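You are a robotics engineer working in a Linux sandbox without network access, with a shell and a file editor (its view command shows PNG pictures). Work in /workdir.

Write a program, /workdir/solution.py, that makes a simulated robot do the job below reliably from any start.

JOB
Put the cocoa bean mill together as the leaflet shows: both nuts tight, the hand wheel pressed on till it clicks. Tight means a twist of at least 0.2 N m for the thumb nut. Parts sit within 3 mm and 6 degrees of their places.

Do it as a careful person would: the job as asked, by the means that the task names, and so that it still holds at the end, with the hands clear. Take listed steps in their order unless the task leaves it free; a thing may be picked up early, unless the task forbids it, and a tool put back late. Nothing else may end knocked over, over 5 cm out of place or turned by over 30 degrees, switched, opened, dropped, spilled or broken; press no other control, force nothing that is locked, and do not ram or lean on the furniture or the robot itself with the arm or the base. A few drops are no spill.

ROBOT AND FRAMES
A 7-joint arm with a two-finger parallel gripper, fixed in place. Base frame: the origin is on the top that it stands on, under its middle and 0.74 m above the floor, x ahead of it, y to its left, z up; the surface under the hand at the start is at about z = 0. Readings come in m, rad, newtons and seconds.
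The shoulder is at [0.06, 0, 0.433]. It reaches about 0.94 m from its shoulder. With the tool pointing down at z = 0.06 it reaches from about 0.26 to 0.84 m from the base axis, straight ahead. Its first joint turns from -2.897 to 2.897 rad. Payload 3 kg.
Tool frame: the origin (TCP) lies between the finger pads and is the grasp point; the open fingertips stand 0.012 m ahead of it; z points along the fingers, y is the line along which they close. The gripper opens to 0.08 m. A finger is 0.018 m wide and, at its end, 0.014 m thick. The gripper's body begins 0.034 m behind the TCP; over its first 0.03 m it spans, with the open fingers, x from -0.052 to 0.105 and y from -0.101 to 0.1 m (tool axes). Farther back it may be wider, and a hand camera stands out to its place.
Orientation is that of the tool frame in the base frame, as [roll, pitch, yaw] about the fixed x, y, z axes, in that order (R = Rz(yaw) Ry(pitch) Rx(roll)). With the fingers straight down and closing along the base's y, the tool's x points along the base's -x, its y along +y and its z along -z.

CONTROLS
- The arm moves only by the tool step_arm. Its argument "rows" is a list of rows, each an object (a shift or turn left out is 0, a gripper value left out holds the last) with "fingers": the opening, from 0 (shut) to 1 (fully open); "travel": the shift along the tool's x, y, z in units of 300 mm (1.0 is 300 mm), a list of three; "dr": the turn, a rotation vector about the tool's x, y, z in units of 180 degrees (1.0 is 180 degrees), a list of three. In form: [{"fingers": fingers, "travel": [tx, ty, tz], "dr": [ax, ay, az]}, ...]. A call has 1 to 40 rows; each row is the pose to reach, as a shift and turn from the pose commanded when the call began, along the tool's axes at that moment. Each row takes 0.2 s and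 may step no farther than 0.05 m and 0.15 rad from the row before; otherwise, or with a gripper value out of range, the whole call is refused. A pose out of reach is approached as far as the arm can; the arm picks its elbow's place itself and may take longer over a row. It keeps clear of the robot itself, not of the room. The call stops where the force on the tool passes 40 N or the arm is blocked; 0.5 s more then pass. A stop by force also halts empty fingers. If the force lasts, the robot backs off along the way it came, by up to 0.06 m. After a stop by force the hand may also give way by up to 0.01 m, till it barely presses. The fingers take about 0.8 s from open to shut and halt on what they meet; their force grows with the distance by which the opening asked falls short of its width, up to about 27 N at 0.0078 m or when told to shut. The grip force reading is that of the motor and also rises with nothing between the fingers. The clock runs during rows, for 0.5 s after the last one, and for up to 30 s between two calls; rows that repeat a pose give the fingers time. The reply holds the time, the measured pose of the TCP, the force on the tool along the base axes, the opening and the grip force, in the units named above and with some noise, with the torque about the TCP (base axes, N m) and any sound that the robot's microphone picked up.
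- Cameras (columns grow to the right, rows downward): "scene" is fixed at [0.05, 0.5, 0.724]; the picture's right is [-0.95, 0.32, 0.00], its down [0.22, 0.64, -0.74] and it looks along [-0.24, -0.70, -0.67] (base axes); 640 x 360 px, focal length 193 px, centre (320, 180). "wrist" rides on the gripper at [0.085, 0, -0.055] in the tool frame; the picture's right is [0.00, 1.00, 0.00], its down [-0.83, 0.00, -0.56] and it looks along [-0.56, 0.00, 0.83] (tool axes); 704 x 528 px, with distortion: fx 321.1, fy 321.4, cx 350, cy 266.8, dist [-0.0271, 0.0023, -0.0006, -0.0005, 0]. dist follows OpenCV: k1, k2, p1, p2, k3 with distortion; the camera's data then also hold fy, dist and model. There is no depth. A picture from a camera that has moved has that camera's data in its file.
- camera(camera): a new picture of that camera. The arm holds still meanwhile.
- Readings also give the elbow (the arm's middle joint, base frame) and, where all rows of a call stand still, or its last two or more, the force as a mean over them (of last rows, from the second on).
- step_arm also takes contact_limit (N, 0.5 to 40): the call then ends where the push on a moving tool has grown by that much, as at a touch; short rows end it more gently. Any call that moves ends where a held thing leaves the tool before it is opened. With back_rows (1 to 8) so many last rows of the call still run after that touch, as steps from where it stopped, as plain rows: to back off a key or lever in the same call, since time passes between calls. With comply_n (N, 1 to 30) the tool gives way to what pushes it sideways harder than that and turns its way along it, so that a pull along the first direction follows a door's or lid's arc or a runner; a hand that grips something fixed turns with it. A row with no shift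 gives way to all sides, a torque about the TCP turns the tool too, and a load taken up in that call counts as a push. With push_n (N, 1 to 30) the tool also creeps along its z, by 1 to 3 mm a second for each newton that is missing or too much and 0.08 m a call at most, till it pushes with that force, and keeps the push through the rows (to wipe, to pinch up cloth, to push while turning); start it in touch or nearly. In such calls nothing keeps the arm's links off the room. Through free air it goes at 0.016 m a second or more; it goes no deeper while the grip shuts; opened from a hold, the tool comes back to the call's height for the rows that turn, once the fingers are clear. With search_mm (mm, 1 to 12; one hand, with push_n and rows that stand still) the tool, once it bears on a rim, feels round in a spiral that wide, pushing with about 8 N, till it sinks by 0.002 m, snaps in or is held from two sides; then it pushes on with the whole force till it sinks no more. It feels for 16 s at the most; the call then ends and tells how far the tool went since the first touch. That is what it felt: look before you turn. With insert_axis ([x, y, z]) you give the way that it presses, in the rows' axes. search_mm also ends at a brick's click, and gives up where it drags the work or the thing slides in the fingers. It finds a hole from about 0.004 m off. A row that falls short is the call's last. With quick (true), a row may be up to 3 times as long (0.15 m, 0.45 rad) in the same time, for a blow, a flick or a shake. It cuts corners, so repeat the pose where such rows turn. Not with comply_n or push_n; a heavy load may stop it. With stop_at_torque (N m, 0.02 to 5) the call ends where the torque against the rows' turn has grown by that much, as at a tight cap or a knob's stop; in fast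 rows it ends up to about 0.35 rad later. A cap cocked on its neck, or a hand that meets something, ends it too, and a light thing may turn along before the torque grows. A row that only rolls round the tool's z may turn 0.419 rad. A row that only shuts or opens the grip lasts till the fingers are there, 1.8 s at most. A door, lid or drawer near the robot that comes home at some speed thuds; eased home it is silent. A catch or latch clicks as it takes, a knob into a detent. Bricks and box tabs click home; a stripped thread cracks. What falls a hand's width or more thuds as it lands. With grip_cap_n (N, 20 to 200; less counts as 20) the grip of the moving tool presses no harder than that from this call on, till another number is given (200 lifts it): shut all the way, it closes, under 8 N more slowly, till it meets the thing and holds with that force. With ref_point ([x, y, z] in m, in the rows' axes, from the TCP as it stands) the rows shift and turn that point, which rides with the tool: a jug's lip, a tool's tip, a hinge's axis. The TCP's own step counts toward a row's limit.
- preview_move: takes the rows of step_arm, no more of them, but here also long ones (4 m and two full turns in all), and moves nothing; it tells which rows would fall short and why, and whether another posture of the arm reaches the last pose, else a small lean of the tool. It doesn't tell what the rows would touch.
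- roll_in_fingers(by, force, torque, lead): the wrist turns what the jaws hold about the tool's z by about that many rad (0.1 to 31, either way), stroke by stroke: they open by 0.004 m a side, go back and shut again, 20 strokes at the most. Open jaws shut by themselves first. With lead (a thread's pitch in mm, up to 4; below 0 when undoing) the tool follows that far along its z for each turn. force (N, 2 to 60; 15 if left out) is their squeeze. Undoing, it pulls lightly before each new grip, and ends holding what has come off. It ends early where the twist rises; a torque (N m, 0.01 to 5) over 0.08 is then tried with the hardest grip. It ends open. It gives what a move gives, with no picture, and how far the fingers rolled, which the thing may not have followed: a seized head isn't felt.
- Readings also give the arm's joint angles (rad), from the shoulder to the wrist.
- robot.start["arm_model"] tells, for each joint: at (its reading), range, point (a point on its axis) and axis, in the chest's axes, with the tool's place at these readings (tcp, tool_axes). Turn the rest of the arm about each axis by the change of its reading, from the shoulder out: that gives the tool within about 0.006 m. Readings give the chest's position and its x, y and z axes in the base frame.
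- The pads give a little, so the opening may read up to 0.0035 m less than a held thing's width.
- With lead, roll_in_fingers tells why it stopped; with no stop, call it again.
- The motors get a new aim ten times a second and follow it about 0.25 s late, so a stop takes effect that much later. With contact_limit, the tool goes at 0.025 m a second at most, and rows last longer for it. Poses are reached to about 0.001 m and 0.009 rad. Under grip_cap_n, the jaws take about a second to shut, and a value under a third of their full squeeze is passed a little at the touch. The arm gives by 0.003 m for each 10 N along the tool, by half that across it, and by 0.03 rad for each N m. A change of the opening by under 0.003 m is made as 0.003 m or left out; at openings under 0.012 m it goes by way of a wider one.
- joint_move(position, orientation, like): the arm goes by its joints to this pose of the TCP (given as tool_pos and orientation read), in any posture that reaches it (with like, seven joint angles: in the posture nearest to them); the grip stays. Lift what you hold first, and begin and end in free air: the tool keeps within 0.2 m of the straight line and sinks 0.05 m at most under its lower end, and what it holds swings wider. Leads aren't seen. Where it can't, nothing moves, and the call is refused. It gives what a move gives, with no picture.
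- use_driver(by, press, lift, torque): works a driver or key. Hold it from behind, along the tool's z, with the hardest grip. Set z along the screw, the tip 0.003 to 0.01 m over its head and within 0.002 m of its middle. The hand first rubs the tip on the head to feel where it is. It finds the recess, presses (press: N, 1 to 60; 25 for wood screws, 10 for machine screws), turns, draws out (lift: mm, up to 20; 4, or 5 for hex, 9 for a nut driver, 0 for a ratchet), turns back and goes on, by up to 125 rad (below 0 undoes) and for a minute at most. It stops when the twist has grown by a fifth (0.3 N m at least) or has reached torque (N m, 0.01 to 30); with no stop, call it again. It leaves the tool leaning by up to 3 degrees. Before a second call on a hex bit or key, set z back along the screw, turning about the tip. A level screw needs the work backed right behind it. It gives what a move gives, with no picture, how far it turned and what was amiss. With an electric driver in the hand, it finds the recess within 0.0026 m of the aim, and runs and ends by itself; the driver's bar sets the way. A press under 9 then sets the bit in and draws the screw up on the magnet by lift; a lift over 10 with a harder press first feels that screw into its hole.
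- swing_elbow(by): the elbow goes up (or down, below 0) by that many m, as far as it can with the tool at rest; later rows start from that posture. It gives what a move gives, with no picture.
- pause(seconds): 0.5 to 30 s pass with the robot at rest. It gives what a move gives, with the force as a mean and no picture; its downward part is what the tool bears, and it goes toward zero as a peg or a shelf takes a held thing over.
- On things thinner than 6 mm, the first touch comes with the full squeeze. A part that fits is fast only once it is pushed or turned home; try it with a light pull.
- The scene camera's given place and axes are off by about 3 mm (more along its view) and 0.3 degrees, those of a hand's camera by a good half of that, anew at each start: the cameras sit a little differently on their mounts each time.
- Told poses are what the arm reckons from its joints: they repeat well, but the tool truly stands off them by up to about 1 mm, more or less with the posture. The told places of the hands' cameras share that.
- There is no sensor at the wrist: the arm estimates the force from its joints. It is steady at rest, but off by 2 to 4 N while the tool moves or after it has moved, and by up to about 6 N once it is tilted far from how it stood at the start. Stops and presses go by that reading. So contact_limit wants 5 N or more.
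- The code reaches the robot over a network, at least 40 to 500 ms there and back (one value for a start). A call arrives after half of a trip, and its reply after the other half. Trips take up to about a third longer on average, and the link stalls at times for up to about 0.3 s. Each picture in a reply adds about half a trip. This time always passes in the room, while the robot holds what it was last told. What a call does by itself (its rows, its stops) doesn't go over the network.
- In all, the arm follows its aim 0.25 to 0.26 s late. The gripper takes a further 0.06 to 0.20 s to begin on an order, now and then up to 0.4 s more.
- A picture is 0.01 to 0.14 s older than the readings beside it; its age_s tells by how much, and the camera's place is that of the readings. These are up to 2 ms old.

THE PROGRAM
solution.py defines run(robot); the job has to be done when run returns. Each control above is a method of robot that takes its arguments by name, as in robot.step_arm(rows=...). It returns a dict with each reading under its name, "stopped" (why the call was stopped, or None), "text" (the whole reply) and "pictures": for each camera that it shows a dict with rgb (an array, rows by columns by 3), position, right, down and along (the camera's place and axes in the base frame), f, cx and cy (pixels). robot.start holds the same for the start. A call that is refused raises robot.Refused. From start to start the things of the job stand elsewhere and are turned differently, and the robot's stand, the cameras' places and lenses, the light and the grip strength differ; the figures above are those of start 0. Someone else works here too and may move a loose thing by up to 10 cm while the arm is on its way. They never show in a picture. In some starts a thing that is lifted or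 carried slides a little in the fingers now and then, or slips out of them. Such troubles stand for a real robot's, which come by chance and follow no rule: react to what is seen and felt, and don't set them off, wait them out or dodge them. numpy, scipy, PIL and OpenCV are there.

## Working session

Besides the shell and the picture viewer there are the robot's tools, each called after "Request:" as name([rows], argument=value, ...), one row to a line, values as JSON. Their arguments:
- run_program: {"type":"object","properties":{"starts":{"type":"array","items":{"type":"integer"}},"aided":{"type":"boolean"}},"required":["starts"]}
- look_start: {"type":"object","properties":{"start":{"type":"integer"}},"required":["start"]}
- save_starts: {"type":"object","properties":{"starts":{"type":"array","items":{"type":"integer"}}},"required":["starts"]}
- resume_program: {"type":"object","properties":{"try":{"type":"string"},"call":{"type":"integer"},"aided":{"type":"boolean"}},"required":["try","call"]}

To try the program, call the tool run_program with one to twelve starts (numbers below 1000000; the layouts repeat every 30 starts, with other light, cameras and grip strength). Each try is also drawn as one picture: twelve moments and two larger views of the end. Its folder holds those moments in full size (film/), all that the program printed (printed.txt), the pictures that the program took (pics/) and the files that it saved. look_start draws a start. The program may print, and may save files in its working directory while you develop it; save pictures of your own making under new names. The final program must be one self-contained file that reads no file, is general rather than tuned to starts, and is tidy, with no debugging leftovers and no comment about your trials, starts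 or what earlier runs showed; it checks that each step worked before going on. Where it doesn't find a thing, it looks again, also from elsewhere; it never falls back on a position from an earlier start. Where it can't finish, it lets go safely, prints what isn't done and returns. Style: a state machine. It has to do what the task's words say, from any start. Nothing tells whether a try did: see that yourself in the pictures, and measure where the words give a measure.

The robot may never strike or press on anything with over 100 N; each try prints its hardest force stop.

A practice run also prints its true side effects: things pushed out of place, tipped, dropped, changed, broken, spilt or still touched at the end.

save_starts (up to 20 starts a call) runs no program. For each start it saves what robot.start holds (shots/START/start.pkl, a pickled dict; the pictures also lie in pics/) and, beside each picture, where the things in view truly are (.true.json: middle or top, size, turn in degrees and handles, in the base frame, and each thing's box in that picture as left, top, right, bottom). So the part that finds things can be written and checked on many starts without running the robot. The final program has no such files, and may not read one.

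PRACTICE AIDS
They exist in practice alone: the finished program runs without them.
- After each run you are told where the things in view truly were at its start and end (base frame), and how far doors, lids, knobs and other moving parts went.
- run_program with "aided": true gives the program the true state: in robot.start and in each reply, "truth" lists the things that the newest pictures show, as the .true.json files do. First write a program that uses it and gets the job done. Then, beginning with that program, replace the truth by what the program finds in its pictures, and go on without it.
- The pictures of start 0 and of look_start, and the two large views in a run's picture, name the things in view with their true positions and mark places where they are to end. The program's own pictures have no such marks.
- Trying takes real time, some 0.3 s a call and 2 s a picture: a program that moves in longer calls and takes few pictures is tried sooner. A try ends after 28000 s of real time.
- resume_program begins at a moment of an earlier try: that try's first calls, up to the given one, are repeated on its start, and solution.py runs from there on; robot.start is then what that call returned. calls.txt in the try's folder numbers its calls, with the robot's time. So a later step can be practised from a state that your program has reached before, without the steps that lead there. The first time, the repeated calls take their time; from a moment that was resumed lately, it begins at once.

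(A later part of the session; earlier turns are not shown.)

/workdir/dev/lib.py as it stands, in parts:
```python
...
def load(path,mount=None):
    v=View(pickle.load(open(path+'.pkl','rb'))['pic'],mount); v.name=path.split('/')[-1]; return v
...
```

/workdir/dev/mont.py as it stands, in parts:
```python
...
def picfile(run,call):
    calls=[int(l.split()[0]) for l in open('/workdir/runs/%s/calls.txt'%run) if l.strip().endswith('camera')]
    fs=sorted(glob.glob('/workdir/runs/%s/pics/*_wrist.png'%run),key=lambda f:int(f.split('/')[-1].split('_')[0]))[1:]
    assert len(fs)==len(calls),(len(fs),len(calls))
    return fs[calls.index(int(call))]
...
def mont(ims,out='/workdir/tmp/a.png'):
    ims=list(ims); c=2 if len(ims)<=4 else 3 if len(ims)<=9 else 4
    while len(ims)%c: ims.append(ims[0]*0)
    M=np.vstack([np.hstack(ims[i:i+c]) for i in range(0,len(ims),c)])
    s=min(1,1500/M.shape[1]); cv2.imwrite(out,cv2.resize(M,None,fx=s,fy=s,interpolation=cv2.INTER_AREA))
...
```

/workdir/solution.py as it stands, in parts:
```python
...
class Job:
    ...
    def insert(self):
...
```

```bash
cd /workdir && export OMP_NUM_THREADS=1 OPENBLAS_NUM_THREADS=1 && cmp solution.py old/final_v2.py && echo same; cat dev/ends.py; python3 dev/ends.py 044; ls runs/044_start180 | head; head -5 runs/044_start180/calls.txt; grep -n "roll_in" runs/044_start180/calls.txt; cat runs/044_start18*/printed.txt runs/044_start19*/printed.txt
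```

```text
same
import glob,re,sys
for f in sorted(sum([glob.glob('/workdir/runs/%s_*/log.txt'%r) for r in sys.argv[1:]],[])):
    L=open(f).read()
    T=re.findall(r'\[tighten\][^\n]*\n((?:   [^\n]*\n)*)',L)
    print(f.split('/')[-2],[' '.join(a+('T' if 'torque asked' in b else '') for a,b in re.findall(r"roll_in_fingers[^\n]*'torque': ([\d.]+)([^\n]*)",t)) for t in T],re.findall(r'heard[^|\n]*',L))
calls.txt
film
film.png
pics
printed.txt
solution.py
1 2.5 s joint_move
2 3.6 s pause
3 3.7 s camera
4 8.5 s joint_move
5 9.6 s pause
256:256 462.8 s roll_in_fingers
259:259 530.5 s roll_in_fingers
262:262 563.0 s roll_in_fingers
294:294 670.7 s roll_in_fingers
297:297 737.6 s roll_in_fingers
300:300 785.9 s roll_in_fingers
The mill is put together.
The mill is put together.
The mill is put together.
The mill is put together.
The mill is put together.
The mill is put together.
The mill is put together.
The mill is put together.
The mill is put together.
The mill is put together.
The mill is put together.
The mill is put together.
```

View /workdir/runs/044_start191/film.png

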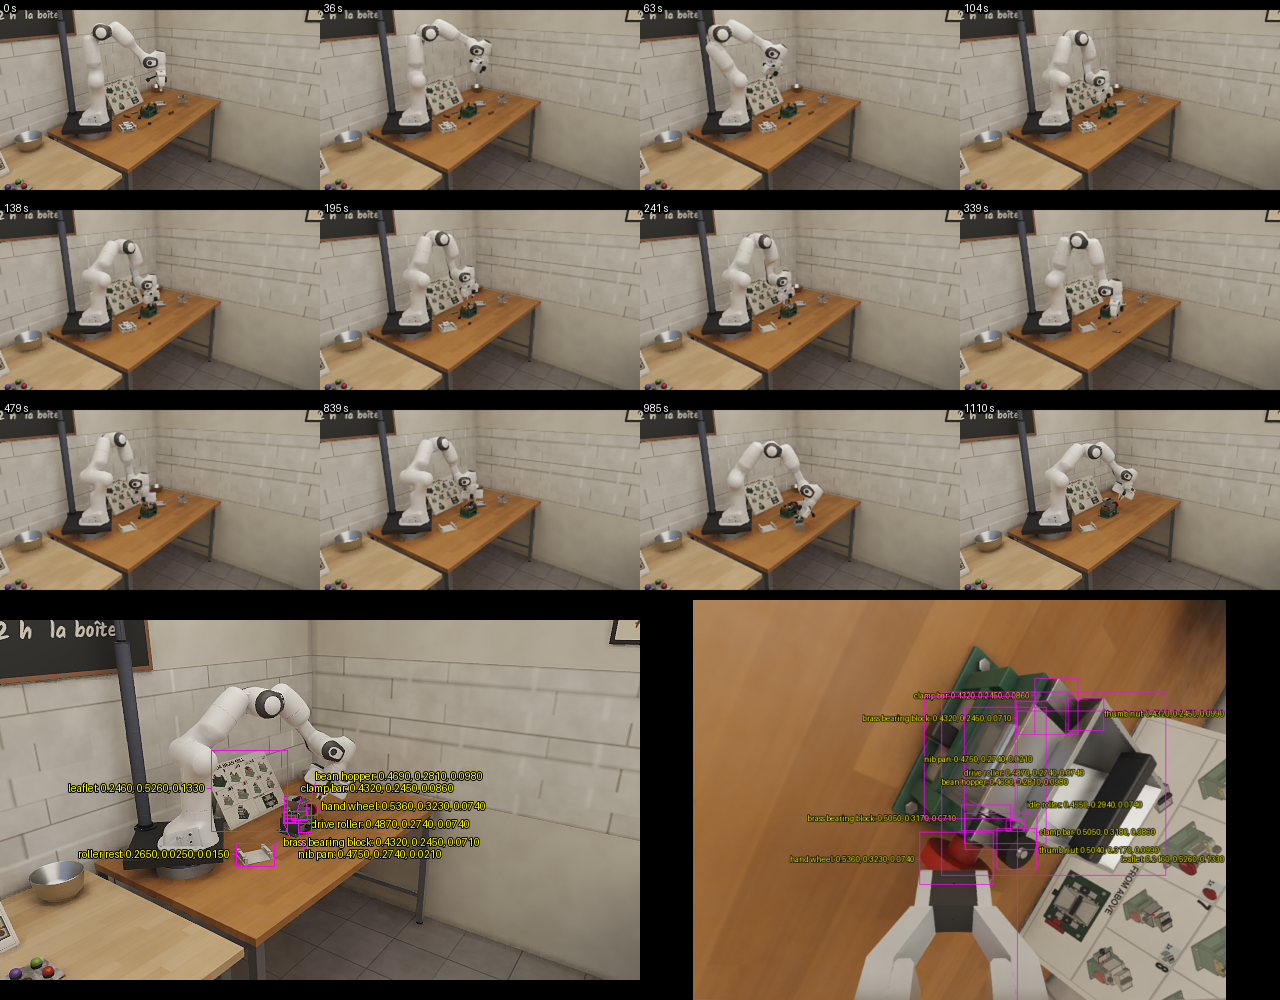

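```bash
cd /workdir && grep -n "class Job" solution.py && sed -n "$(grep -n 'class Job' solution.py | cut -d: -f1),\$p" solution.py
```

```text
6:for, set upright if need be, and taken again. The state machine is the class Job, at the end of the file.
1782:class Job:sed: -e expression #1, char 2: unknown command: '
'
```

```bash
cd /workdir && for s in runs/044_start*; do echo $s $(grep -c roll_in $s/calls.txt) $(awk '{$1="";$2="";$3="";print}' $s/calls.txt | sort | uniq -c | tr '\n' ';'); done; cat dev/mont.py; cat dev/slips.py
```

```text
runs/044_start180 6 70 camera; 45 joint_move; 70 pause; 6 roll_in_fingers; 227 step_arm;
runs/044_start181 6 67 camera; 40 joint_move; 67 pause; 6 roll_in_fingers; 217 step_arm;
runs/044_start182 7 110 camera; 83 joint_move; 109 pause; 7 roll_in_fingers; 275 step_arm;
runs/044_start183 6 76 camera; 50 joint_move; 76 pause; 6 roll_in_fingers; 224 step_arm;
runs/044_start184 6 77 camera; 43 joint_move; 77 pause; 6 roll_in_fingers; 241 step_arm;
runs/044_start185 6 79 camera; 47 joint_move; 79 pause; 6 roll_in_fingers; 247 step_arm;
runs/044_start186 7 67 camera; 40 joint_move; 67 pause; 7 roll_in_fingers; 211 step_arm;
runs/044_start187 7 84 camera; 55 joint_move; 82 pause; 7 roll_in_fingers; 241 step_arm;
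runs/044_start188 6 67 camera; 37 joint_move; 67 pause; 6 roll_in_fingers; 213 step_arm;
runs/044_start189 7 73 camera; 53 joint_move; 73 pause; 7 roll_in_fingers; 229 step_arm;
runs/044_start190 8 76 camera; 72 joint_move; 74 pause; 8 roll_in_fingers; 257 step_arm;
runs/044_start191 7 72 camera; 49 joint_move; 72 pause; 7 roll_in_fingers; 224 step_arm;
import sys,cv2,glob,json,numpy as np
def picfile(run,call):
    calls=[int(l.split()[0]) for l in open('/workdir/runs/%s/calls.txt'%run) if l.strip().endswith('camera')]
    fs=sorted(glob.glob('/workdir/runs/%s/pics/*_wrist.png'%run),key=lambda f:int(f.split('/')[-1].split('_')[0]))[1:]
    assert len(fs)==len(calls),(len(fs),len(calls))
    return fs[calls.index(int(call))]
def picture(run,call):
    f=picfile(run,call); d=json.load(open(f[:-4]+'.json')); d['rgb']=cv2.imread(f)[...,::-1].copy(); return d
def mont(ims,out='/workdir/tmp/a.png'):
    ims=list(ims); c=2 if len(ims)<=4 else 3 if len(ims)<=9 else 4
    while len(ims)%c: ims.append(ims[0]*0)
    M=np.vstack([np.hstack(ims[i:i+c]) for i in range(0,len(ims),c)])
    s=min(1,1500/M.shape[1]); cv2.imwrite(out,cv2.resize(M,None,fx=s,fy=s,interpolation=cv2.INTER_AREA))
if __name__=='__main__':
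    ims=[]
    for n in sys.argv[2:]:
        im=cv2.imread(picfile(sys.argv[1],n)); cv2.putText(im,n,(5,25),0,0.8,(0,255,255),2); ims.append(im)
    mont(ims)
import glob,re,sys
n=0
for f in sorted(sum([glob.glob('/workdir/runs/%s_*/log.txt'%r) for r in sys.argv[1:]],[])):
    L=open(f).read().split('\n'); n+=1
    st=[i for i,l in enumerate(L) if l.startswith('[')]
    for k,i in enumerate(st):
        if L[i].startswith('[lost]'):
            prev=L[st[k-1]].split(' t=')[0]; pos=re.search(r'-> (\[[^\]]*\])',L[i-1])
            nxt=[L[j].split(']')[0][1:] for j in st[k+1:k+6]]
            fnd=[l for l in L[i:st[min(k+6,len(st)-1)]] if l.startswith('   found')]
            print(f.split('/')[-2].replace('start',''),prev,pos and pos.group(1),' '.join(nxt[:3]),fnd[0].split(' at ')[1] if fnd else '')
print(n)
```

```bash
cd /workdir && sed -n '1782,2060p' solution.py
```

```text
class Job:
    MOST_TRIES, MOST_STATES = 14, 900
    SEATED = 0.0025
    OVER_BAR = 0.0035      # how far above its hold on a seated nut the hand stays, so as not to brush the clamp bar
    SEEN, FAINT = 0.35, 0.2
    GAZE = turn(X_AXIS, 0.25)
    SWINGS = [np.eye(4)] + [turn((np.cos(side), np.sin(side), 0), tilt)
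                            for tilt in (0.25, 0.5, 0.75) for side in np.arange(12) * np.pi / 6]
    SURVEYS = (((-0.3, -0.04), (0, -0.04), (0.3, -0.04)), ((0.35, 0.12), (0.2, -0.22), (-0.2, -0.22), (-0.3, 0.12)))

    def __init__(self, robot):
        self.arm, self.room, self.steps = Arm(robot), Room(), leaflet_steps()
        self.chooser = Chooser(self.arm, self.room)
        self.first_view = self.arm.view_of(robot.start)
        self.plan = self.hunt = None
        self.reach = None      # the Reach along which the hand has come down
        self.held = None       # the part's pose in the tool's axes
        self.site = None       # the frame's pose as the arm reckons it in its present posture
        self.felt_home = False
        self.trouble = ''

    def run(self):
        state = self.find_mill
        for _ in range(self.MOST_STATES):
            state = self.advance(state)
            if state is None:
                return
        self.advance(self.failed('it takes too many moves', self.give_up))

    def advance(self, state):
        try:
            return state()
        except Slipped:
            return self.lost
        except self.arm.robot.Refused:
            return self.failed('a move was refused', self.back_off if self.held is None else self.set_aside)

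    def failed(self, trouble, state, tries=0):
        """Notes what went wrong, counts it as that many more tries at the present step, and goes on with `state`."""
        self.trouble = trouble
        self.step.tries += tries
        return state

    @property
    def step(self):
        return self.steps[0]

    @property
    def thing(self):
        return None if self.plan is None else self.plan.thing

    # ---- moving ----

    def planner(self, level=SAFE_LEVEL - 0.025):
        """For ways above a level; unless told otherwise, that is above all that may stand on the table."""
        load = None if self.held is None else self.thing.kind.shape.boxes.moved(self.held)
        obstacles = self.room.obstacles([] if self.held is None else [self.thing], level)
        return Planner(self.arm, gripper(self.arm.width, load), obstacles)

    def draw_back(self):
        """Goes back from a working pose to where the Reach is ready."""
        if self.reach is not None:
            lead = unit(self.reach.ready[:3, 3] - self.reach.work[:3, 3])
            left = (self.reach.ready[:3, 3] - self.arm.pose[:3, 3]) @ lead
            if left > MM:
                self.arm.glide(shift(*(left * lead)) @ self.arm.pose, speed=0.05)

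    def retreat(self):
        """Goes back the way it came, or else straight up, till the hand and its load are above all on the table."""
        arm = self.arm
        if self.reach is not None:
            self.draw_back()
            arm.glide(transform(self.reach.above[:3, 3], arm.pose[:3, :3]), speed=0.12)
            self.reach = None
        missing = SAFE_LEVEL - self.planner().body.lowest(arm.pose[None])[0]
        if missing > 0.01:
            arm.creep(shift(z=missing) @ arm.pose)

    def let_go(self, slack):
        self.thing.pose, self.held = self.arm.pose @ self.held, None
        self.arm.grip(self.plan.width + 2 * slack)

    # ---- looking ----

    def look_at(self, target, distance, side=None):
        """A picture of a point from above, or at a slant from a side (rad) with a free view; or None."""
        outs = np.array(self.SWINGS)[:, :3, 2]
        costs = 3 * np.arccos(outs[:, 2])
        if side is not None:
            costs = 3 * np.arccos(np.clip(outs @ unit((np.cos(side), np.sin(side), 1.6)), -1, 1))
            costs += 6 * self.room.hides(target, target + distance * outs)
        rolls = np.arange(12) * np.pi / 6
        goals = [shift(*target) @ swing @ flat_pose(0, 0, yaw_of(self.room.mill) + roll, distance) @ turn(X_AXIS, np.pi)
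                 @ inverse(self.arm.camera @ self.GAZE) for swing in self.SWINGS for roll in rolls]
        costs = (costs[:, None] + (1.5 if side is None else 0) * np.abs(np.sin(rolls))).ravel()
        return self.arm.steady_look() if self.planner().visit(goals, costs) else None

    def see_mill(self, view):
        """Measures the frame's place anew."""
        others = [(t.kind.shape, t.pose) for t in self.room.fitted + self.room.loose]
        fit = fit_shape(FRAME, self.site, [view], POSTURE_SPREAD, others=others)
        if fit.score > 0.25:
            self.site = fit.pose

    def made_out(self, score):
        """Whether a fit with that score shows the part. As steel can mirror the table, several faint ones will do."""
        seen = score > max(self.FAINT, self.SEEN - 0.05 * self.step.faint_looks)
        self.step.faint_looks += self.FAINT < score < self.SEEN
        return seen

    def see_held(self, view):
        """Measures how the part sits in the fingers; tells whether it was made out."""
        tool, kind = self.arm.pose, self.thing.kind
        pitches = [0] if kind.axis is X_AXIS else span(-0.3, 0.3, 0.03)
        ranges = span(-0.011, 0.011, MM), [0], span(-0.006, 0.01, MM), [0], pitches, [0]
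        fit = search_shape(kind.shape, tool @ self.held, view, ranges, (0.002, 0.0005, 0.002, 0.01, 0.012, 0.01),
                           self.room.mill_solids(), tool)
        seen = self.made_out(fit.score)
        if seen:
            self.held = inverse(tool) @ kind.nearest_twin(fit.pose, tool @ self.held)
        self.thing.pose = tool @ self.held
        return seen

    def see_thing(self, view):
        """Brings the place of the thing to be taken up to date; tells whether, for all that shows, it is there."""
        thing, others = self.thing, self.room.solids(self.thing)
        ranges = span(-0.004, 0.004, MM), span(-0.004, 0.004, MM), [0], [0], [0], span(-0.06, 0.06, 0.03)
        fit = search_shape(thing.kind.shape, thing.pose, view, ranges, (0.002, 0.002, 0, 0, 0, 0.03), others)
        eased = fit_shape(thing.kind.shape, fit.pose, [view], POSTURE_SPREAD, others=others)
        hidden = fit.samples <= 30
        if hidden or not self.made_out(max(fit.score, eased.score)):
            return hidden
        pose = thing.kind.nearest_twin(fit.pose, thing.pose)
        self.reach.move(pose @ inverse(thing.pose))
        thing.pose = pose
        return True

    def see_on_mill(self, view, felt=False):
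        """How far out from its seat the part is, or None if it is not on its way in at all.

        Less has to show of a part that was `felt` to go home.
        """
        step, thing, others = self.step, self.thing, self.room.mill_solids()
        self.see_mill(view)
        seat = step.kind.nearest_twin(self.site @ step.seat, thing.pose)
        ranges = [way * span(0, step.entry, MM) if way else [0] for way in step.way]
        ranges += [[0], [0], span(-0.3, 0.3, 0.05) if step.kind in (BLOCKS, BARS) else [0]]
        spread = np.r_[0.0007 + 0.002 * np.abs(step.way), 0.02, 0.02, 0.03]
        fit = search_shape(step.kind.shape, seat, view, ranges, spread, others,
                           transform(seat[:3, 3], self.site[:3, :3]), favour=0.2 if felt else 0.04)
        if fit.score + colour_match(step.kind.shape, fit.pose, view, others) < (0.7 if felt else 1.0):
            return None
        thing.pose = fit.pose
        return (fit.pose[:3, 3] - seat[:3, 3]) @ self.way

    def is_home(self, out):
        return out is not None and out < self.SEATED and (self.step.kind is not WHEELS or 'snap' in self.arm.heard)

    def see_from_outside(self, felt=False):
        """Tells whether the part is in its seat, by pictures from the side from which it goes in, or the front."""
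        step, mill = self.step, self.room.mill
        target = apply(mill @ shift(*(0.05 * step.way)) @ step.seat, step.kind.shape.centre)
        for side in (0.6, -0.6):
            view = self.look_at(target, 0.2, yaw_of(mill) + side - (0 if step.way is X_AXIS else np.pi / 2))
            self.site = mill
            if view is not None and self.is_home(self.see_on_mill(view, felt)):
                return True
        return False

    # ---- getting to know the table ----

    def find_mill(self):
        """Looks for the frame in the first picture and then all round, and makes sure of it from above."""
        home = shift(z=max(0.0, 0.36 - self.arm.pose[2, 3])) @ self.arm.pose
        for yaw in (None, 0.5, -0.5, 1.0, 0.0, 0.25, -0.25, 0.75, -0.75) if self.step.tries < self.MOST_TRIES else ():
            if yaw is None or self.planner().visit([home @ turn(Z_AXIS, yaw * np.pi)], np.zeros(1)):
                guesses = Finder([self.first_view if yaw is None else self.arm.look()]).upright(MILLS, [])
                if guesses:
                    self.room.mill = guesses[0]
                    view = self.look_at(guesses[0][:3, 3], 0.5)
                    found = [] if view is None else Finder([view]).upright(MILLS, [])
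                    if found:
                        self.room.mill, self.first_view = found[0], view
                        return self.find_leaflet
        return self.failed('the frame was not found', self.give_up)

    def find_leaflet(self):
        """The leaflet stands behind the mill, and so tells its front."""
        room = self.room
        for y in (None, 0.15, -0.15):
            view = self.first_view if y is None else self.look_at(apply(room.mill, (0, y, 0)), 0.55)
            room.leaflet = None if view is None else Finder([view]).leaflet(room.mill)
            if room.leaflet is not None:
                if apply(inverse(room.mill), room.leaflet[:3, 3])[1] < 0:
                    room.mill = room.mill @ turn(Z_AXIS, np.pi)
                return self.calibrate
        return self.failed('the leaflet was not found', self.find_mill, 5)

    def calibrate(self):
        """Learns the camera's place on the hand, and the frame's on the table, from pictures all round the frame."""
        arm, room, views = self.arm, self.room, [self.first_view]
        for yaw in np.radians([45, 135, 225, 315]):
            goals = [room.mill @ turn(Z_AXIS, yaw + aside) @ shift(out, 0, height) @ turn(X_AXIS, np.pi)
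                     for aside in (0, -0.4, 0.4) for out, height in ((0.06, 0.16), (0.02, 0.16), (0.04, 0.21))]
            if self.planner().visit(goals, 0.3 * np.arange(len(goals))):
                views.append(arm.steady_look())
        fit = fit_shape(FRAME, room.mill, views, (0.01, 0.01, 0, 0, 0, 0.05), (14, 10, 7, 5, 3, 2, 2, 1.5, 1.5),
                        mount=arm.mount)
        if len(views) < 3 or fit.score < self.SEEN:
            room.leaflet = None
            return self.failed('the frame could not be measured', self.find_mill, 5)
        room.mill, arm.mount = fit.pose, fit.mount
        return self.survey

    def lacking(self, kind):
        """How many things of a kind are still to be found."""
        return (1 if kind is RESTS else sum(step.kind is kind for step in self.steps)) - len(self.room.of_kind(kind))

    def survey(self):
        """Finds what stands on the table, in pictures from high above."""
        room, kinds = self.room, (RESTS, DRIVE, IDLE, HOPPERS, PANS, WHEELS, BLOCKS, BARS, NUTS)
        for spots in self.SURVEYS:
            if any(map(self.lacking, kinds)):
                finder = Finder(self.look_at(apply(room.mill, (x, y, 0)), 0.48) for x, y in spots)
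                room.bare = np.vstack([room.bare, finder.bare_table(room.mill)])
                for kind in filter(self.lacking, kinds):
                    poses = (finder.on_rest(kind, room.rests_for(kind), room.solids())
                             or finder.upright(kind, room.solids(), self.lacking(kind)))
                    room.loose += [Thing(kind, pose) for pose in poses]
        return self.choose

    def mislay(self):
        """Forgets the part's place, unless it is in its seat after all. A roller may have gone with its rest."""
        room, thing = self.room, self.thing
        self.retreat()
        if self.site is not None and self.step.kind is not NUTS and self.see_from_outside():
            return self.next_step
        room.loose.remove(thing)
        self.hunt = Hunt(thing.kind, thing.middle, room)
        if thing.kind in (DRIVE, IDLE):
            room.loose = [t for t in room.loose if t.kind not in (RESTS, DRIVE, IDLE)]
            return self.survey
        return self.search

    def search(self):
        """Looks from one place after another till something shows that may be the part. Ever less will do."""
        hunt = self.hunt
        while hunt.vantages and not hunt.leads:
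            least = 0.62 if len(hunt.vantages) > 12 else 0.47
            leads = Finder([self.look_at(hunt.vantages.pop(0), 0.4)]).leads(hunt.kind, self.room.solids(), least)
            hunt.leads = [a for a in leads if all(np.linalg.norm(a - b) > 0.025 for b in hunt.ruled_out)][:2]
        return self.inspect if hunt.leads else self.failed('no %s was found' % hunt.kind.name, self.choose, 5)

    def inspect(self):
        """Looks closely from three sides at what may be the part, to tell whether it is and how it lies."""
        hunt, room = self.hunt, self.room
        point = hunt.leads.pop(0)
        first = np.arctan2(point[1], point[0])
        finder = Finder(self.look_at(point, 0.24, first + side) for side in np.radians([-120, 0, 120]))
        poses = (finder.on_rest(hunt.kind, room.rests_for(hunt.kind), room.solids())
                 or finder.identify(hunt.kind, point, room.solids()))
        if not poses:
            hunt.ruled_out.append(point)
            return self.search
        room.loose.append(Thing(hunt.kind, poses[0]))
        return self.choose

    # ---- taking a part ----

    def choose(self):
        """Plans the next move: the part to its seat, else to a better place, else another out of its way."""
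        if not self.steps:
            return self.finish
        step, chooser, self.site = self.step, self.chooser, None
        step.tries += 1
        if step.tries > self.MOST_TRIES:
            return self.give_up
        self.plan = chooser.direct(step) or chooser.detour(step) or chooser.clearing(step)
        if self.plan is not None:
```

```bash
cd /workdir && sed -n '2060,2302p' solution.py
```

```text
        if self.plan is not None:
            return self.approach
        chooser.spoilt.clear()
        things = self.room.of_kind(step.kind)
        self.room.loose = [thing for thing in self.room.loose if thing not in things[:1]]
        self.hunt = Hunt(step.kind, things[0].middle if things else self.room.mill[:3, 3], self.room)
        return self.failed('the hand cannot get at the part or its seat', self.search, 3) if things else self.search

    def approach(self):
        """Goes above the part and then close to it, looking each time where it is now."""
        arm, take = self.arm, self.plan.take
        arm.grip(self.plan.opening)
        if not self.planner().travel(take.above_posture):
            return self.failed('there is no way to the part', self.back_off)
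        self.reach = take
        if not self.see_thing(arm.steady_look()):
            return self.failed('the part is not where it was', self.mislay)
        if not arm.creep(take.ready):
            return self.failed('the hand met something', self.back_off)
        if not self.see_thing(arm.steady_look()):
            return self.failed('the part is not where it was', self.mislay)
        return self.pick

    def back_off(self):
        """Gives up a grasp, and looks at the part afresh."""
        if self.thing not in self.room.loose:
            self.retreat()
            return self.choose
        self.chooser.spoilt.append(self.plan.take.work)
        return self.mislay

    def pick(self):
        arm, plan, work = self.arm, self.plan, self.plan.take.work
        arm.creep(blend(work, plan.take.ready, 0.65), work, speed=arm.GENTLE, limit=8)
        if gap(arm.pose, work)[0] > 0.0025:
            return self.failed('the fingers met something', self.back_off)
        if not arm.take_hold(plan.width):
            arm.grip(plan.opening)
            return self.failed('the fingers missed the part', self.back_off)
        self.held = inverse(arm.pose) @ work @ plan.held
        self.held[1, 3] = plan.held[1, 3]
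        return self.carry

    def carry(self):
        """Brings the part to where it is to be put: close over the table if there is such a way, else high up."""
        put = self.plan.put
        self.draw_back()
        planner = self.planner(level=0.0)
        goal = planner.raised(put.ready_posture, 0.025)
        if not any(planner.ways(goal, detours=0)):
            self.retreat()
            planner, goal = self.planner(), put.above_posture
        self.reach = None
        if planner.travel(goal):
            self.reach = put
            if self.arm.creep(put.ready):
                self.site = self.room.mill if self.plan.to_mill else None
                return getattr(self, self.step.aiming) if self.plan.to_mill else self.set_down
        self.chooser.spoilt += [self.plan.take.work, put.work]
        return self.failed('the way is blocked', self.set_aside)

    def lost(self):
        """The part has left the fingers; at the mill, it may have fallen toward its seat."""
        self.felt_home = False
        self.let_go(RELEASE_SLACK)
        at_mill = self.site is not None and self.step.kind is not PANS
        return self.failed('the part slipped from the fingers', self.check if at_mill else self.mislay)

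    def set_aside(self):
        """Finds a place for a part that can't go where it was meant to: a free one, else its old one, else here."""
        plan, self.site = self.plan, None
        self.retreat()
        if plan.put is plan.take:
            return self.set_down
        plan.put = (self.chooser.parking(plan.thing, self.held, plan.width) if plan.to_mill else None) or plan.take
        plan.to_mill = False
        return self.carry

    def set_down(self):
        """Lowers the part till it or the hand is at the table. Unless it then lies as it is held, it is looked at."""
        arm, thing = self.arm, self.thing
        seen = self.see_held(arm.steady_look())
        goal = arm.pose if self.reach is None else self.reach.work
        room = min(apply(goal @ self.held, thing.kind.tips)[:, 2].min() + MM,
                   gripper(self.plan.width + 2 * PARKING_SLACK).lowest(goal[None])[0] - MM)
        arm.creep(shift(z=-room) @ goal, speed=arm.GENTLE, limit=6)
        self.let_go(PARKING_SLACK)
        self.retreat()
        drop, fall = gap(thing.pose, thing.kind.at_rest(thing.pose))
        thing.pose = thing.kind.at_rest(thing.pose)
        return self.choose if seen and drop < 0.008 and fall < 0.3 else self.mislay

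    # ---- putting it on the mill ----

    @property
    def way(self):
        return self.site[:3, :3] @ self.step.way

    def aim(self, out):
        """The tool's pose that has the part that far out from its seat."""
        seat = self.step.kind.nearest_twin(self.site @ self.step.aim, self.arm.pose @ self.held)
        return shift(*(out * self.way)) @ seat @ inverse(self.held)

    def depth_left(self):
        return ((self.arm.pose @ self.held)[:3, 3] - (self.site @ self.step.seat)[:3, 3]) @ self.way

    def line_up(self):
        """Closes in on the mill in two stages, each with a picture that shows both the part and the frame."""
        self.arm.heard = ''
        for out in (0.012, 0.003):
            self.arm.creep(self.aim(self.step.entry + out))
            view = self.arm.steady_look()
            if not self.see_held(view):
                return self.failed('the part is not made out in the fingers', self.set_aside)
            self.see_mill(view)
        return self.insert

    def level(self):
        """The fingers hide the pan from the camera. So it is set down before the mill and taken anew, as planned."""
        arm, plan = self.arm, self.plan
        self.held = plan.held
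        ready = self.aim(self.step.entry + 0.012)
        down = shift(z=-self.step.aim[2, 3]) @ ready
        arm.creep(ready, down, speed=arm.GENTLE, limit=6)
        arm.grip(plan.width + 2 * RELEASE_SLACK)
        arm.creep(down, speed=arm.GENTLE)
        if not arm.take_hold(plan.width):
            return self.lost
        arm.creep(ready, speed=arm.GENTLE)
        return self.insert

    def insert(self):
        arm, step = self.arm, self.step
        arm.creep(self.aim(step.entry + MM), self.aim(step.short - 0.0015), speed=arm.GENTLE)
        if self.depth_left() > step.short + self.SEATED and step.way is Z_AXIS:
            arm.press(-self.way, 10, 3)
        if self.depth_left() > step.short + step.slack:
            return self.failed('the part does not go in', self.back_out)
        return getattr(self, step.securing)

    def back_out(self):
        self.draw_back()
        self.plan.setbacks += 1
        return getattr(self, self.step.aiming) if self.plan.setbacks < 3 else self.set_aside

    def release(self):
        self.felt_home = self.depth_left() < self.SEATED
        self.let_go(RELEASE_SLACK)
        return self.check

    def check(self):
        """Looks whether the part, now free of the fingers, sits in its place."""
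        out = self.see_on_mill(self.arm.steady_look(), self.felt_home)
        if out is None:
            return self.failed('the part is not on the mill', self.mislay)
        return self.next_step if self.is_home(out) else self.failed('the part does not sit right', self.grip_anew)

    def grip_anew(self):
        """Takes hold again of a part that is only part of the way in."""
        arm, plan = self.arm, self.plan
        pose = plan.thing.kind.nearest_twin(plan.thing.pose, arm.pose @ plan.held)
        arm.creep(pose @ inverse(plan.held), speed=arm.GENTLE, limit=8)
        self.held = plan.held
        if arm.take_hold(plan.width):
            return self.back_out
        self.let_go(RELEASE_SLACK)
        return self.failed('the fingers missed the part', self.mislay)

    def poise(self):
        """Readies the hand for turning a nut: open, unwound, and centred on the stud."""
        arm = self.arm
        if arm.width < self.plan.width + 2 * RELEASE_SLACK:
            arm.grip(self.plan.width + 2 * PARKING_SLACK)
        arm.unwind()
        arm.creep(self.aim(np.clip(self.depth_left(), self.OVER_BAR, self.step.short)), speed=arm.GENTLE)

    def tighten(self):
        """Takes the nut anew on its stud and runs it down. One that binds too high is undone a little first."""
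        arm, plan = self.arm, self.plan
        self.held = plan.held
        self.poise()
        if not arm.take_hold(plan.width):
            return self.lost
        for torque in NUT_TORQUES:
            tight = arm.screw(31, THREAD_PITCH, torque)
            self.poise()
            if tight and self.is_home(self.see_on_mill(arm.steady_look(), felt=True)):
                return self.next_step
            if tight:
                arm.screw(-12, THREAD_PITCH, 2 * torque)
                self.poise()
        self.let_go(PARKING_SLACK)
        return self.failed('the nut does not come tight', self.give_up)

    def press_on(self):
        if 'snap' not in self.arm.heard:
            self.arm.press(-self.way, 30, 3)
        return self.release if 'snap' in self.arm.heard else self.failed('the wheel does not click', self.back_out)

    def leave_halfway(self):
        self.let_go(RELEASE_SLACK)
        self.retreat()
        return self.push_home

    def push_home(self):
        """The hand has no room to take the pan all the way in, so the shut fingers push it."""
        arm = self.arm
        arm.grip(0.0)
        for limit in (8, 12, 16):
            push = self.chooser.pushing(self.step, self.thing)
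            if push is not None and self.planner().travel(push.above_posture):
                self.reach = push
                if arm.creep(push.ready):
                    arm.creep(push.work, speed=arm.GENTLE, limit=limit)
                left = gap(arm.pose, push.work)[0]
                self.retreat()
                if left < self.SEATED:
                    return self.next_step if self.see_from_outside(felt=True) else self.mislay
        return self.failed('the pan does not go home', self.give_up)

    def next_step(self):
        step, thing, self.held = self.steps.pop(0), self.thing, None
        thing.pose = step.kind.nearest_twin(self.room.mill @ step.seat, thing.pose)
        self.room.loose.remove(thing)
        self.room.fitted.append(thing)
        self.chooser.spoilt.clear()
        self.retreat()
        return self.choose

    # ---- the end ----

    def finish(self):
        print('The mill is put together.')

    def give_up(self):
        print('Not done: %s (%s).' % (', '.join(step.name for step in self.steps), self.trouble))
        if self.held is not None:
            self.set_down()
        self.retreat()


def run(robot):
    Job(robot).run()
```

```bash
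cd /workdir && grep -n "NUT_TORQUES =" solution.py; grep -n -A16 "def screw" solution.py; cat > tmp/meas044.py <<'E'
import numpy as np
# true end poses as told by run 044: blocks, bars, drive, idle, hopper, pan, nuts, wheel (x, y, z, turn)
D={180:dict(block=[(.53,-.151,.071,-45),(.458,-.078,.071,135)],bar=[(.457,-.079,.086,-45),(.529,-.15,.086,-45)],drive=[(.486,-.134,.074,45)],idle=[(.507,-.101,.074,45)],hopper=[(.494,-.115,.098,-45)],pan=[(.487,-.122,.021,-45)],nut=[(.457,-.078,.099,0),(.53,-.151,.099,0)],wheel=[(.535,-.183,.074,-135)]),
181:dict(block=[(.432,.245,.071,-135),(.504,.318,.071,-135)],bar=[(.432,.245,.086,45),(.504,.317,.086,45)],drive=[(.487,.274,.074,-45)],idle=[(.455,.294,.074,135)],hopper=[(.469,.282,.098,-135)],pan=[(.475,.275,.021,45)],nut=[(.504,.318,.099,0),(.432,.246,.099,0)],wheel=[(.536,.323,.074,135)]),
182:dict(block=[(.361,.175,.071,45),(.434,.247,.071,45)],bar=[(.361,.174,.086,45),(.433,.247,.086,-135)],drive=[(.417,.203,.074,-45)],idle=[(.384,.223,.074,135)],hopper=[(.398,.211,.098,-135)],pan=[(.404,.204,.021,45)],nut=[(.433,.247,.099,0),(.361,.175,.099,0)],wheel=[(.466,.253,.074,-45)]),
183:dict(block=[(.429,.268,.071,-180)],bar=[(.429,.268,.086,0),(.532,.268,.086,0)],drive=[(.489,.249,.074,-90)],idle=[(.48,.287,.074,-90)],hopper=[(.48,.267,.098,0)],pan=[(.48,.258,.021,0)],nut=[(.531,.268,.099,0),(.429,.268,.099,0)],wheel=[(.558,.249,.074,-90)]),
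184:dict(block=[(.268,.421,.071,-90)],bar=[(.268,.421,.086,-90),(.268,.318,.086,90)],drive=[(.249,.362,.074,-180)],idle=[(.286,.37,.074,180)],hopper=[(.268,.371,.098,90)],pan=[(.258,.37,.021,-90)],nut=[(.268,.421,.099,0),(.268,.319,.099,0)],wheel=[(.249,.292,.074,-180)]),
185:dict(block=[(.268,.521,.071,90)],bar=[(.268,.419,.086,90),(.269,.521,.086,-90)],drive=[(.249,.462,.074,-180)],idle=[(.287,.47,.074,-180)],hopper=[(.269,.47,.098,-90)],pan=[(.258,.47,.021,-90)],nut=[(.268,.521,.099,0),(.268,.419,.099,0)],wheel=[(.25,.392,.074,-180)]),
186:dict(block=[(.429,.268,.071,180)],bar=[(.429,.268,.086,0),(.531,.268,.086,180)],drive=[(.488,.249,.074,90)],idle=[(.48,.287,.074,-90)],hopper=[(.48,.268,.098,0)],pan=[(.48,.258,.021,0)],nut=[(.429,.268,.099,0),(.531,.268,.099,0)],wheel=[(.558,.249,.074,-90)]),
187:dict(block=[(.429,.268,.071,-180)],bar=[(.532,.268,.086,0),(.43,.268,.086,0)],drive=[(.489,.249,.074,90)],idle=[(.48,.287,.074,-90)],hopper=[(.48,.268,.098,0)],pan=[(.48,.258,.021,0)],nut=[(.429,.268,.099,0),(.531,.268,.099,0)],wheel=[(.559,.249,.074,90)]),
188:dict(block=[(.378,.268,.071,180)],bar=[(.378,.268,.086,180),(.481,.268,.086,0)],drive=[(.438,.25,.074,90)],idle=[(.429,.287,.074,-90)],hopper=[(.429,.269,.098,180)],pan=[(.429,.258,.021,0)],nut=[(.379,.268,.099,0),(.481,.268,.099,0)],wheel=[(.507,.25,.074,-90)]),
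189:dict(block=[(.415,.107,.071,-135),(.487,.179,.071,45)],bar=[(.487,.18,.086,45),(.415,.107,.086,-135)],drive=[(.432,.151,.074,135)],idle=[(.465,.13,.074,135)],hopper=[(.451,.144,.098,45)],pan=[(.444,.15,.021,-135)],nut=[(.487,.179,.099,0),(.415,.107,.099,0)],wheel=[(.383,.101,.074,-45)]),
190:dict(block=[(.417,.037,.071,45),(.345,-.035,.071,45)],bar=[(.345,-.034,.086,45),(.417,.038,.086,45)],drive=[(.362,.009,.074,135)],idle=[(.395,-.011,.074,-45)],hopper=[(.381,.002,.098,45)],pan=[(.373,.009,.021,-135)],nut=[(.416,.037,.099,0),(.344,-.035,.099,0)],wheel=[(.313,-.04,.074,-45)]),
191:dict(block=[(.432,.245,.071,45),(.505,.317,.071,-136)],bar=[(.505,.318,.086,-137),(.432,.245,.086,45)],drive=[(.487,.274,.074,-45)],idle=[(.455,.294,.074,135)],hopper=[(.469,.281,.098,45)],pan=[(.475,.274,.021,45)],nut=[(.432,.245,.099,0),(.504,.317,.099,0)],wheel=[(.536,.323,.074,-45)])}
S=dict(block=(51,0,71),bar=(51,0,86),nut=(51,0,99),drive=(8.5,-18.5,74),idle=(0,18.5,74),hopper=(0,0,98),pan=(0,-10,21),wheel=(78,-18.5,74))
for s,d in D.items():
    c=np.mean(d['nut'],0)[:2]; yaw=d['pan'][0][3]; a=np.radians(yaw)
    R=np.array([[np.cos(a),np.sin(a)],[-np.sin(a),np.cos(a)]]); worst=(0,''); wa=0
    for k,L in d.items():
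        for p in L:
            q=np.r_[R@(np.array(p[:2])-c),p[2]]*1000
            if k in('block','bar','nut'): q[0]=abs(q[0])
            worst=max(worst,(round(float(np.linalg.norm(q-S[k])),1),k))
            if k!='nut': wa=max(wa,abs((p[3]-yaw+45)%90-45))
    print(s,'worst mm',worst,'worst deg',wa)
E
python3 tmp/meas044.py
cat > tmp/seq044.py <<'E'
import sys,json,glob,numpy as np
sys.path.insert(0,'/workdir/dev')
for s in range(180,192):
    run='044_start%d'%s
    calls=[int(l.split()[0]) for l in open('/workdir/runs/%s/calls.txt'%run) if l.strip().endswith('camera')]
    fs=sorted(glob.glob('/workdir/runs/%s/pics/*_wrist.json'%run),key=lambda f:int(f.split('/')[-1].split('_')[0]))[1:]
    out=[]
    for c,f in zip(calls,fs):
        z=json.load(open(f))['position'][2]
        if z>0.36: out.append(c)
    print(s,len(calls),'high pictures at calls',out)
E
python3 tmp/seq044.py
```

```text
467:NUT_TORQUES = 0.5, 0.5, 0.5, 0.45, 0.4, 0.35, 0.35, 0.3, 0.3
910:    def screw(self, angle, pitch, torque):
911-        """Rolls what is between the fingers along its thread; tells whether that ended at the torque."""
912-        self.held_width = None
913-        reply = self.robot.roll_in_fingers(by=angle, force=15, torque=torque, lead=np.sign(angle) * pitch / MM)
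914-        return not self.note(reply) and 'torque asked' in reply['stopped']
915-
916-    def swing(self, q):
917-        """Goes to a posture by the joints; tells whether it got there."""
918-        goal = self.kinematics.forward(q)[0]
919-        angles = Rotation.from_matrix(goal[:3, :3]).as_euler('xyz')
920-        reply = self.robot.joint_move(position=goal[:3, 3].tolist(), orientation=angles.tolist(), like=q.tolist())
921-        return self.note(reply) and self.is_at(goal)
922-
923-    def bear(self, a, b):
924-        """Takes the tool the way that the joints would from posture a to b, at the even pace that suits a load."""
925-        poses = self.kinematics.forward(np.linspace(a, b, 200))
926-        rows = np.cumsum([0] + [max(d / 0.029, a / 0.135) for d, a in map(gap, poses, poses[1:])])
180 worst mm (0.8, 'bar') worst deg 0
181 worst mm (1.1, 'wheel') worst deg 0
182 worst mm (1.3, 'drive') worst deg 0
183 worst mm (1.0, 'hopper') worst deg 0
184 worst mm (1.0, 'hopper') worst deg 0
185 worst mm (1.0, 'hopper') worst deg 0
186 worst mm (0.7, 'drive') worst deg 0
187 worst mm (1.1, 'wheel') worst deg 0
188 worst mm (1.4, 'hopper') worst deg 0
189 worst mm (1.0, 'hopper') worst deg 0
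190 worst mm (2.2, 'idle') worst deg 0
191 worst mm (1.3, 'bar') worst deg 2
180 70 high pictures at calls [3, 18, 21, 24]
181 67 high pictures at calls [3, 18, 21, 24]
182 110 high pictures at calls [2, 5, 20, 23, 26, 43, 102, 126, 159, 308, 360, 517]
183 76 high pictures at calls [3, 18, 21, 24, 186]
184 77 high pictures at calls [3, 18, 21, 24, 302]
185 79 high pictures at calls [3, 18, 21, 24, 39]
186 67 high pictures at calls [3, 18, 21, 24]
187 84 high pictures at calls [2, 4, 7, 22, 25, 28, 65, 198]
188 67 high pictures at calls [3, 18, 21, 24]
189 73 high pictures at calls [3, 18, 21, 24, 166]
190 76 high pictures at calls [2, 4, 7, 22, 25, 29, 299]
191 72 high pictures at calls [3, 6, 21, 24, 27, 30, 33, 36, 39]
```

```bash
cd /workdir && export OMP_NUM_THREADS=1 && cat > tmp/around.py <<'E'
import sys,cv2,json
sys.path.insert(0,'/workdir/dev')
from mont import *
def around(run,call,before=3,after=1):
    calls=[int(l.split()[0]) for l in open('/workdir/runs/%s/calls.txt'%run) if l.strip().endswith('camera')]
    i=calls.index(call); out=[]
    for c in calls[i-before:i]+calls[i+1:i+1+after]:
        im=cv2.imread(picfile(run,c)); cv2.putText(im,'%s:%d'%(run[-3:],c),(5,35),0,1.3,(0,255,255),3); out.append(im)
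    return out
def sheet(ev,name):
    ims=sum([around('044_start%d'%s,c) for s,c in ev],[])
    while len(ims)<12: ims.append(ims[0]*0)
    mont(ims,'/workdir/tmp/%s.png'%name)
sheet([(182,43),(182,102),(182,126),(182,159)],'e1')
sheet([(182,308),(182,360),(182,517),(183,186)],'e2')
sheet([(184,302),(185,39),(187,65)],'e3')
sheet([(187,198),(189,166),(190,299)],'e4')
E
python3 tmp/around.py
for e in 182:43 182:102 182:126 182:159 182:308 182:360 182:517 183:186 184:302 185:39 187:65 187:198 189:166 190:299; do s=${e%:*}; c=${e#*:}; echo -n "$e  "; awk -v c=$c '$1>=c-20 && $1<=c {k=substr($4,1,1); if(k=="c") printf "c%d ",$1; else if(k!="p") printf "%s ",k}' runs/044_start$s/calls.txt; echo; done
```

```text
182:43  c23 j c26 s j j c31 s c34 s s s s s s j c43 
182:102  c82 s c85 s s s s s s s c94 s s s s j j c102 
182:126  j c108 j c111 s j c115 s c118 s s s s s j c126 
182:159  j c141 s c144 s s s s s s c152 s s s s j c159 
182:308  s s s s s s j s j s j s c301 s s s s j c308 
182:360  c341 s s s j j c348 s c351 s s s s s s j c360 
182:517  s s c500 s s s j c506 s c509 s s s s s j c517 
183:186  s c168 s s c172 s s s j j c179 s c182 s j c186 
184:302  j c284 s c287 s s s s s s c295 s s s s j c302 
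185:39  j c21 j c24 s j c28 s c31 s s s s s j c39 
187:65  c45 s c48 s s c52 s s s j c58 s c61 s j c65 
187:198  s c180 s s s j c186 s c189 s s s s s s j c198 
189:166  c146 s c149 s s c153 s s s j c159 s c162 s j c166 
190:299  s s s s s s s j s s s s c292 s s s s j c299 
```

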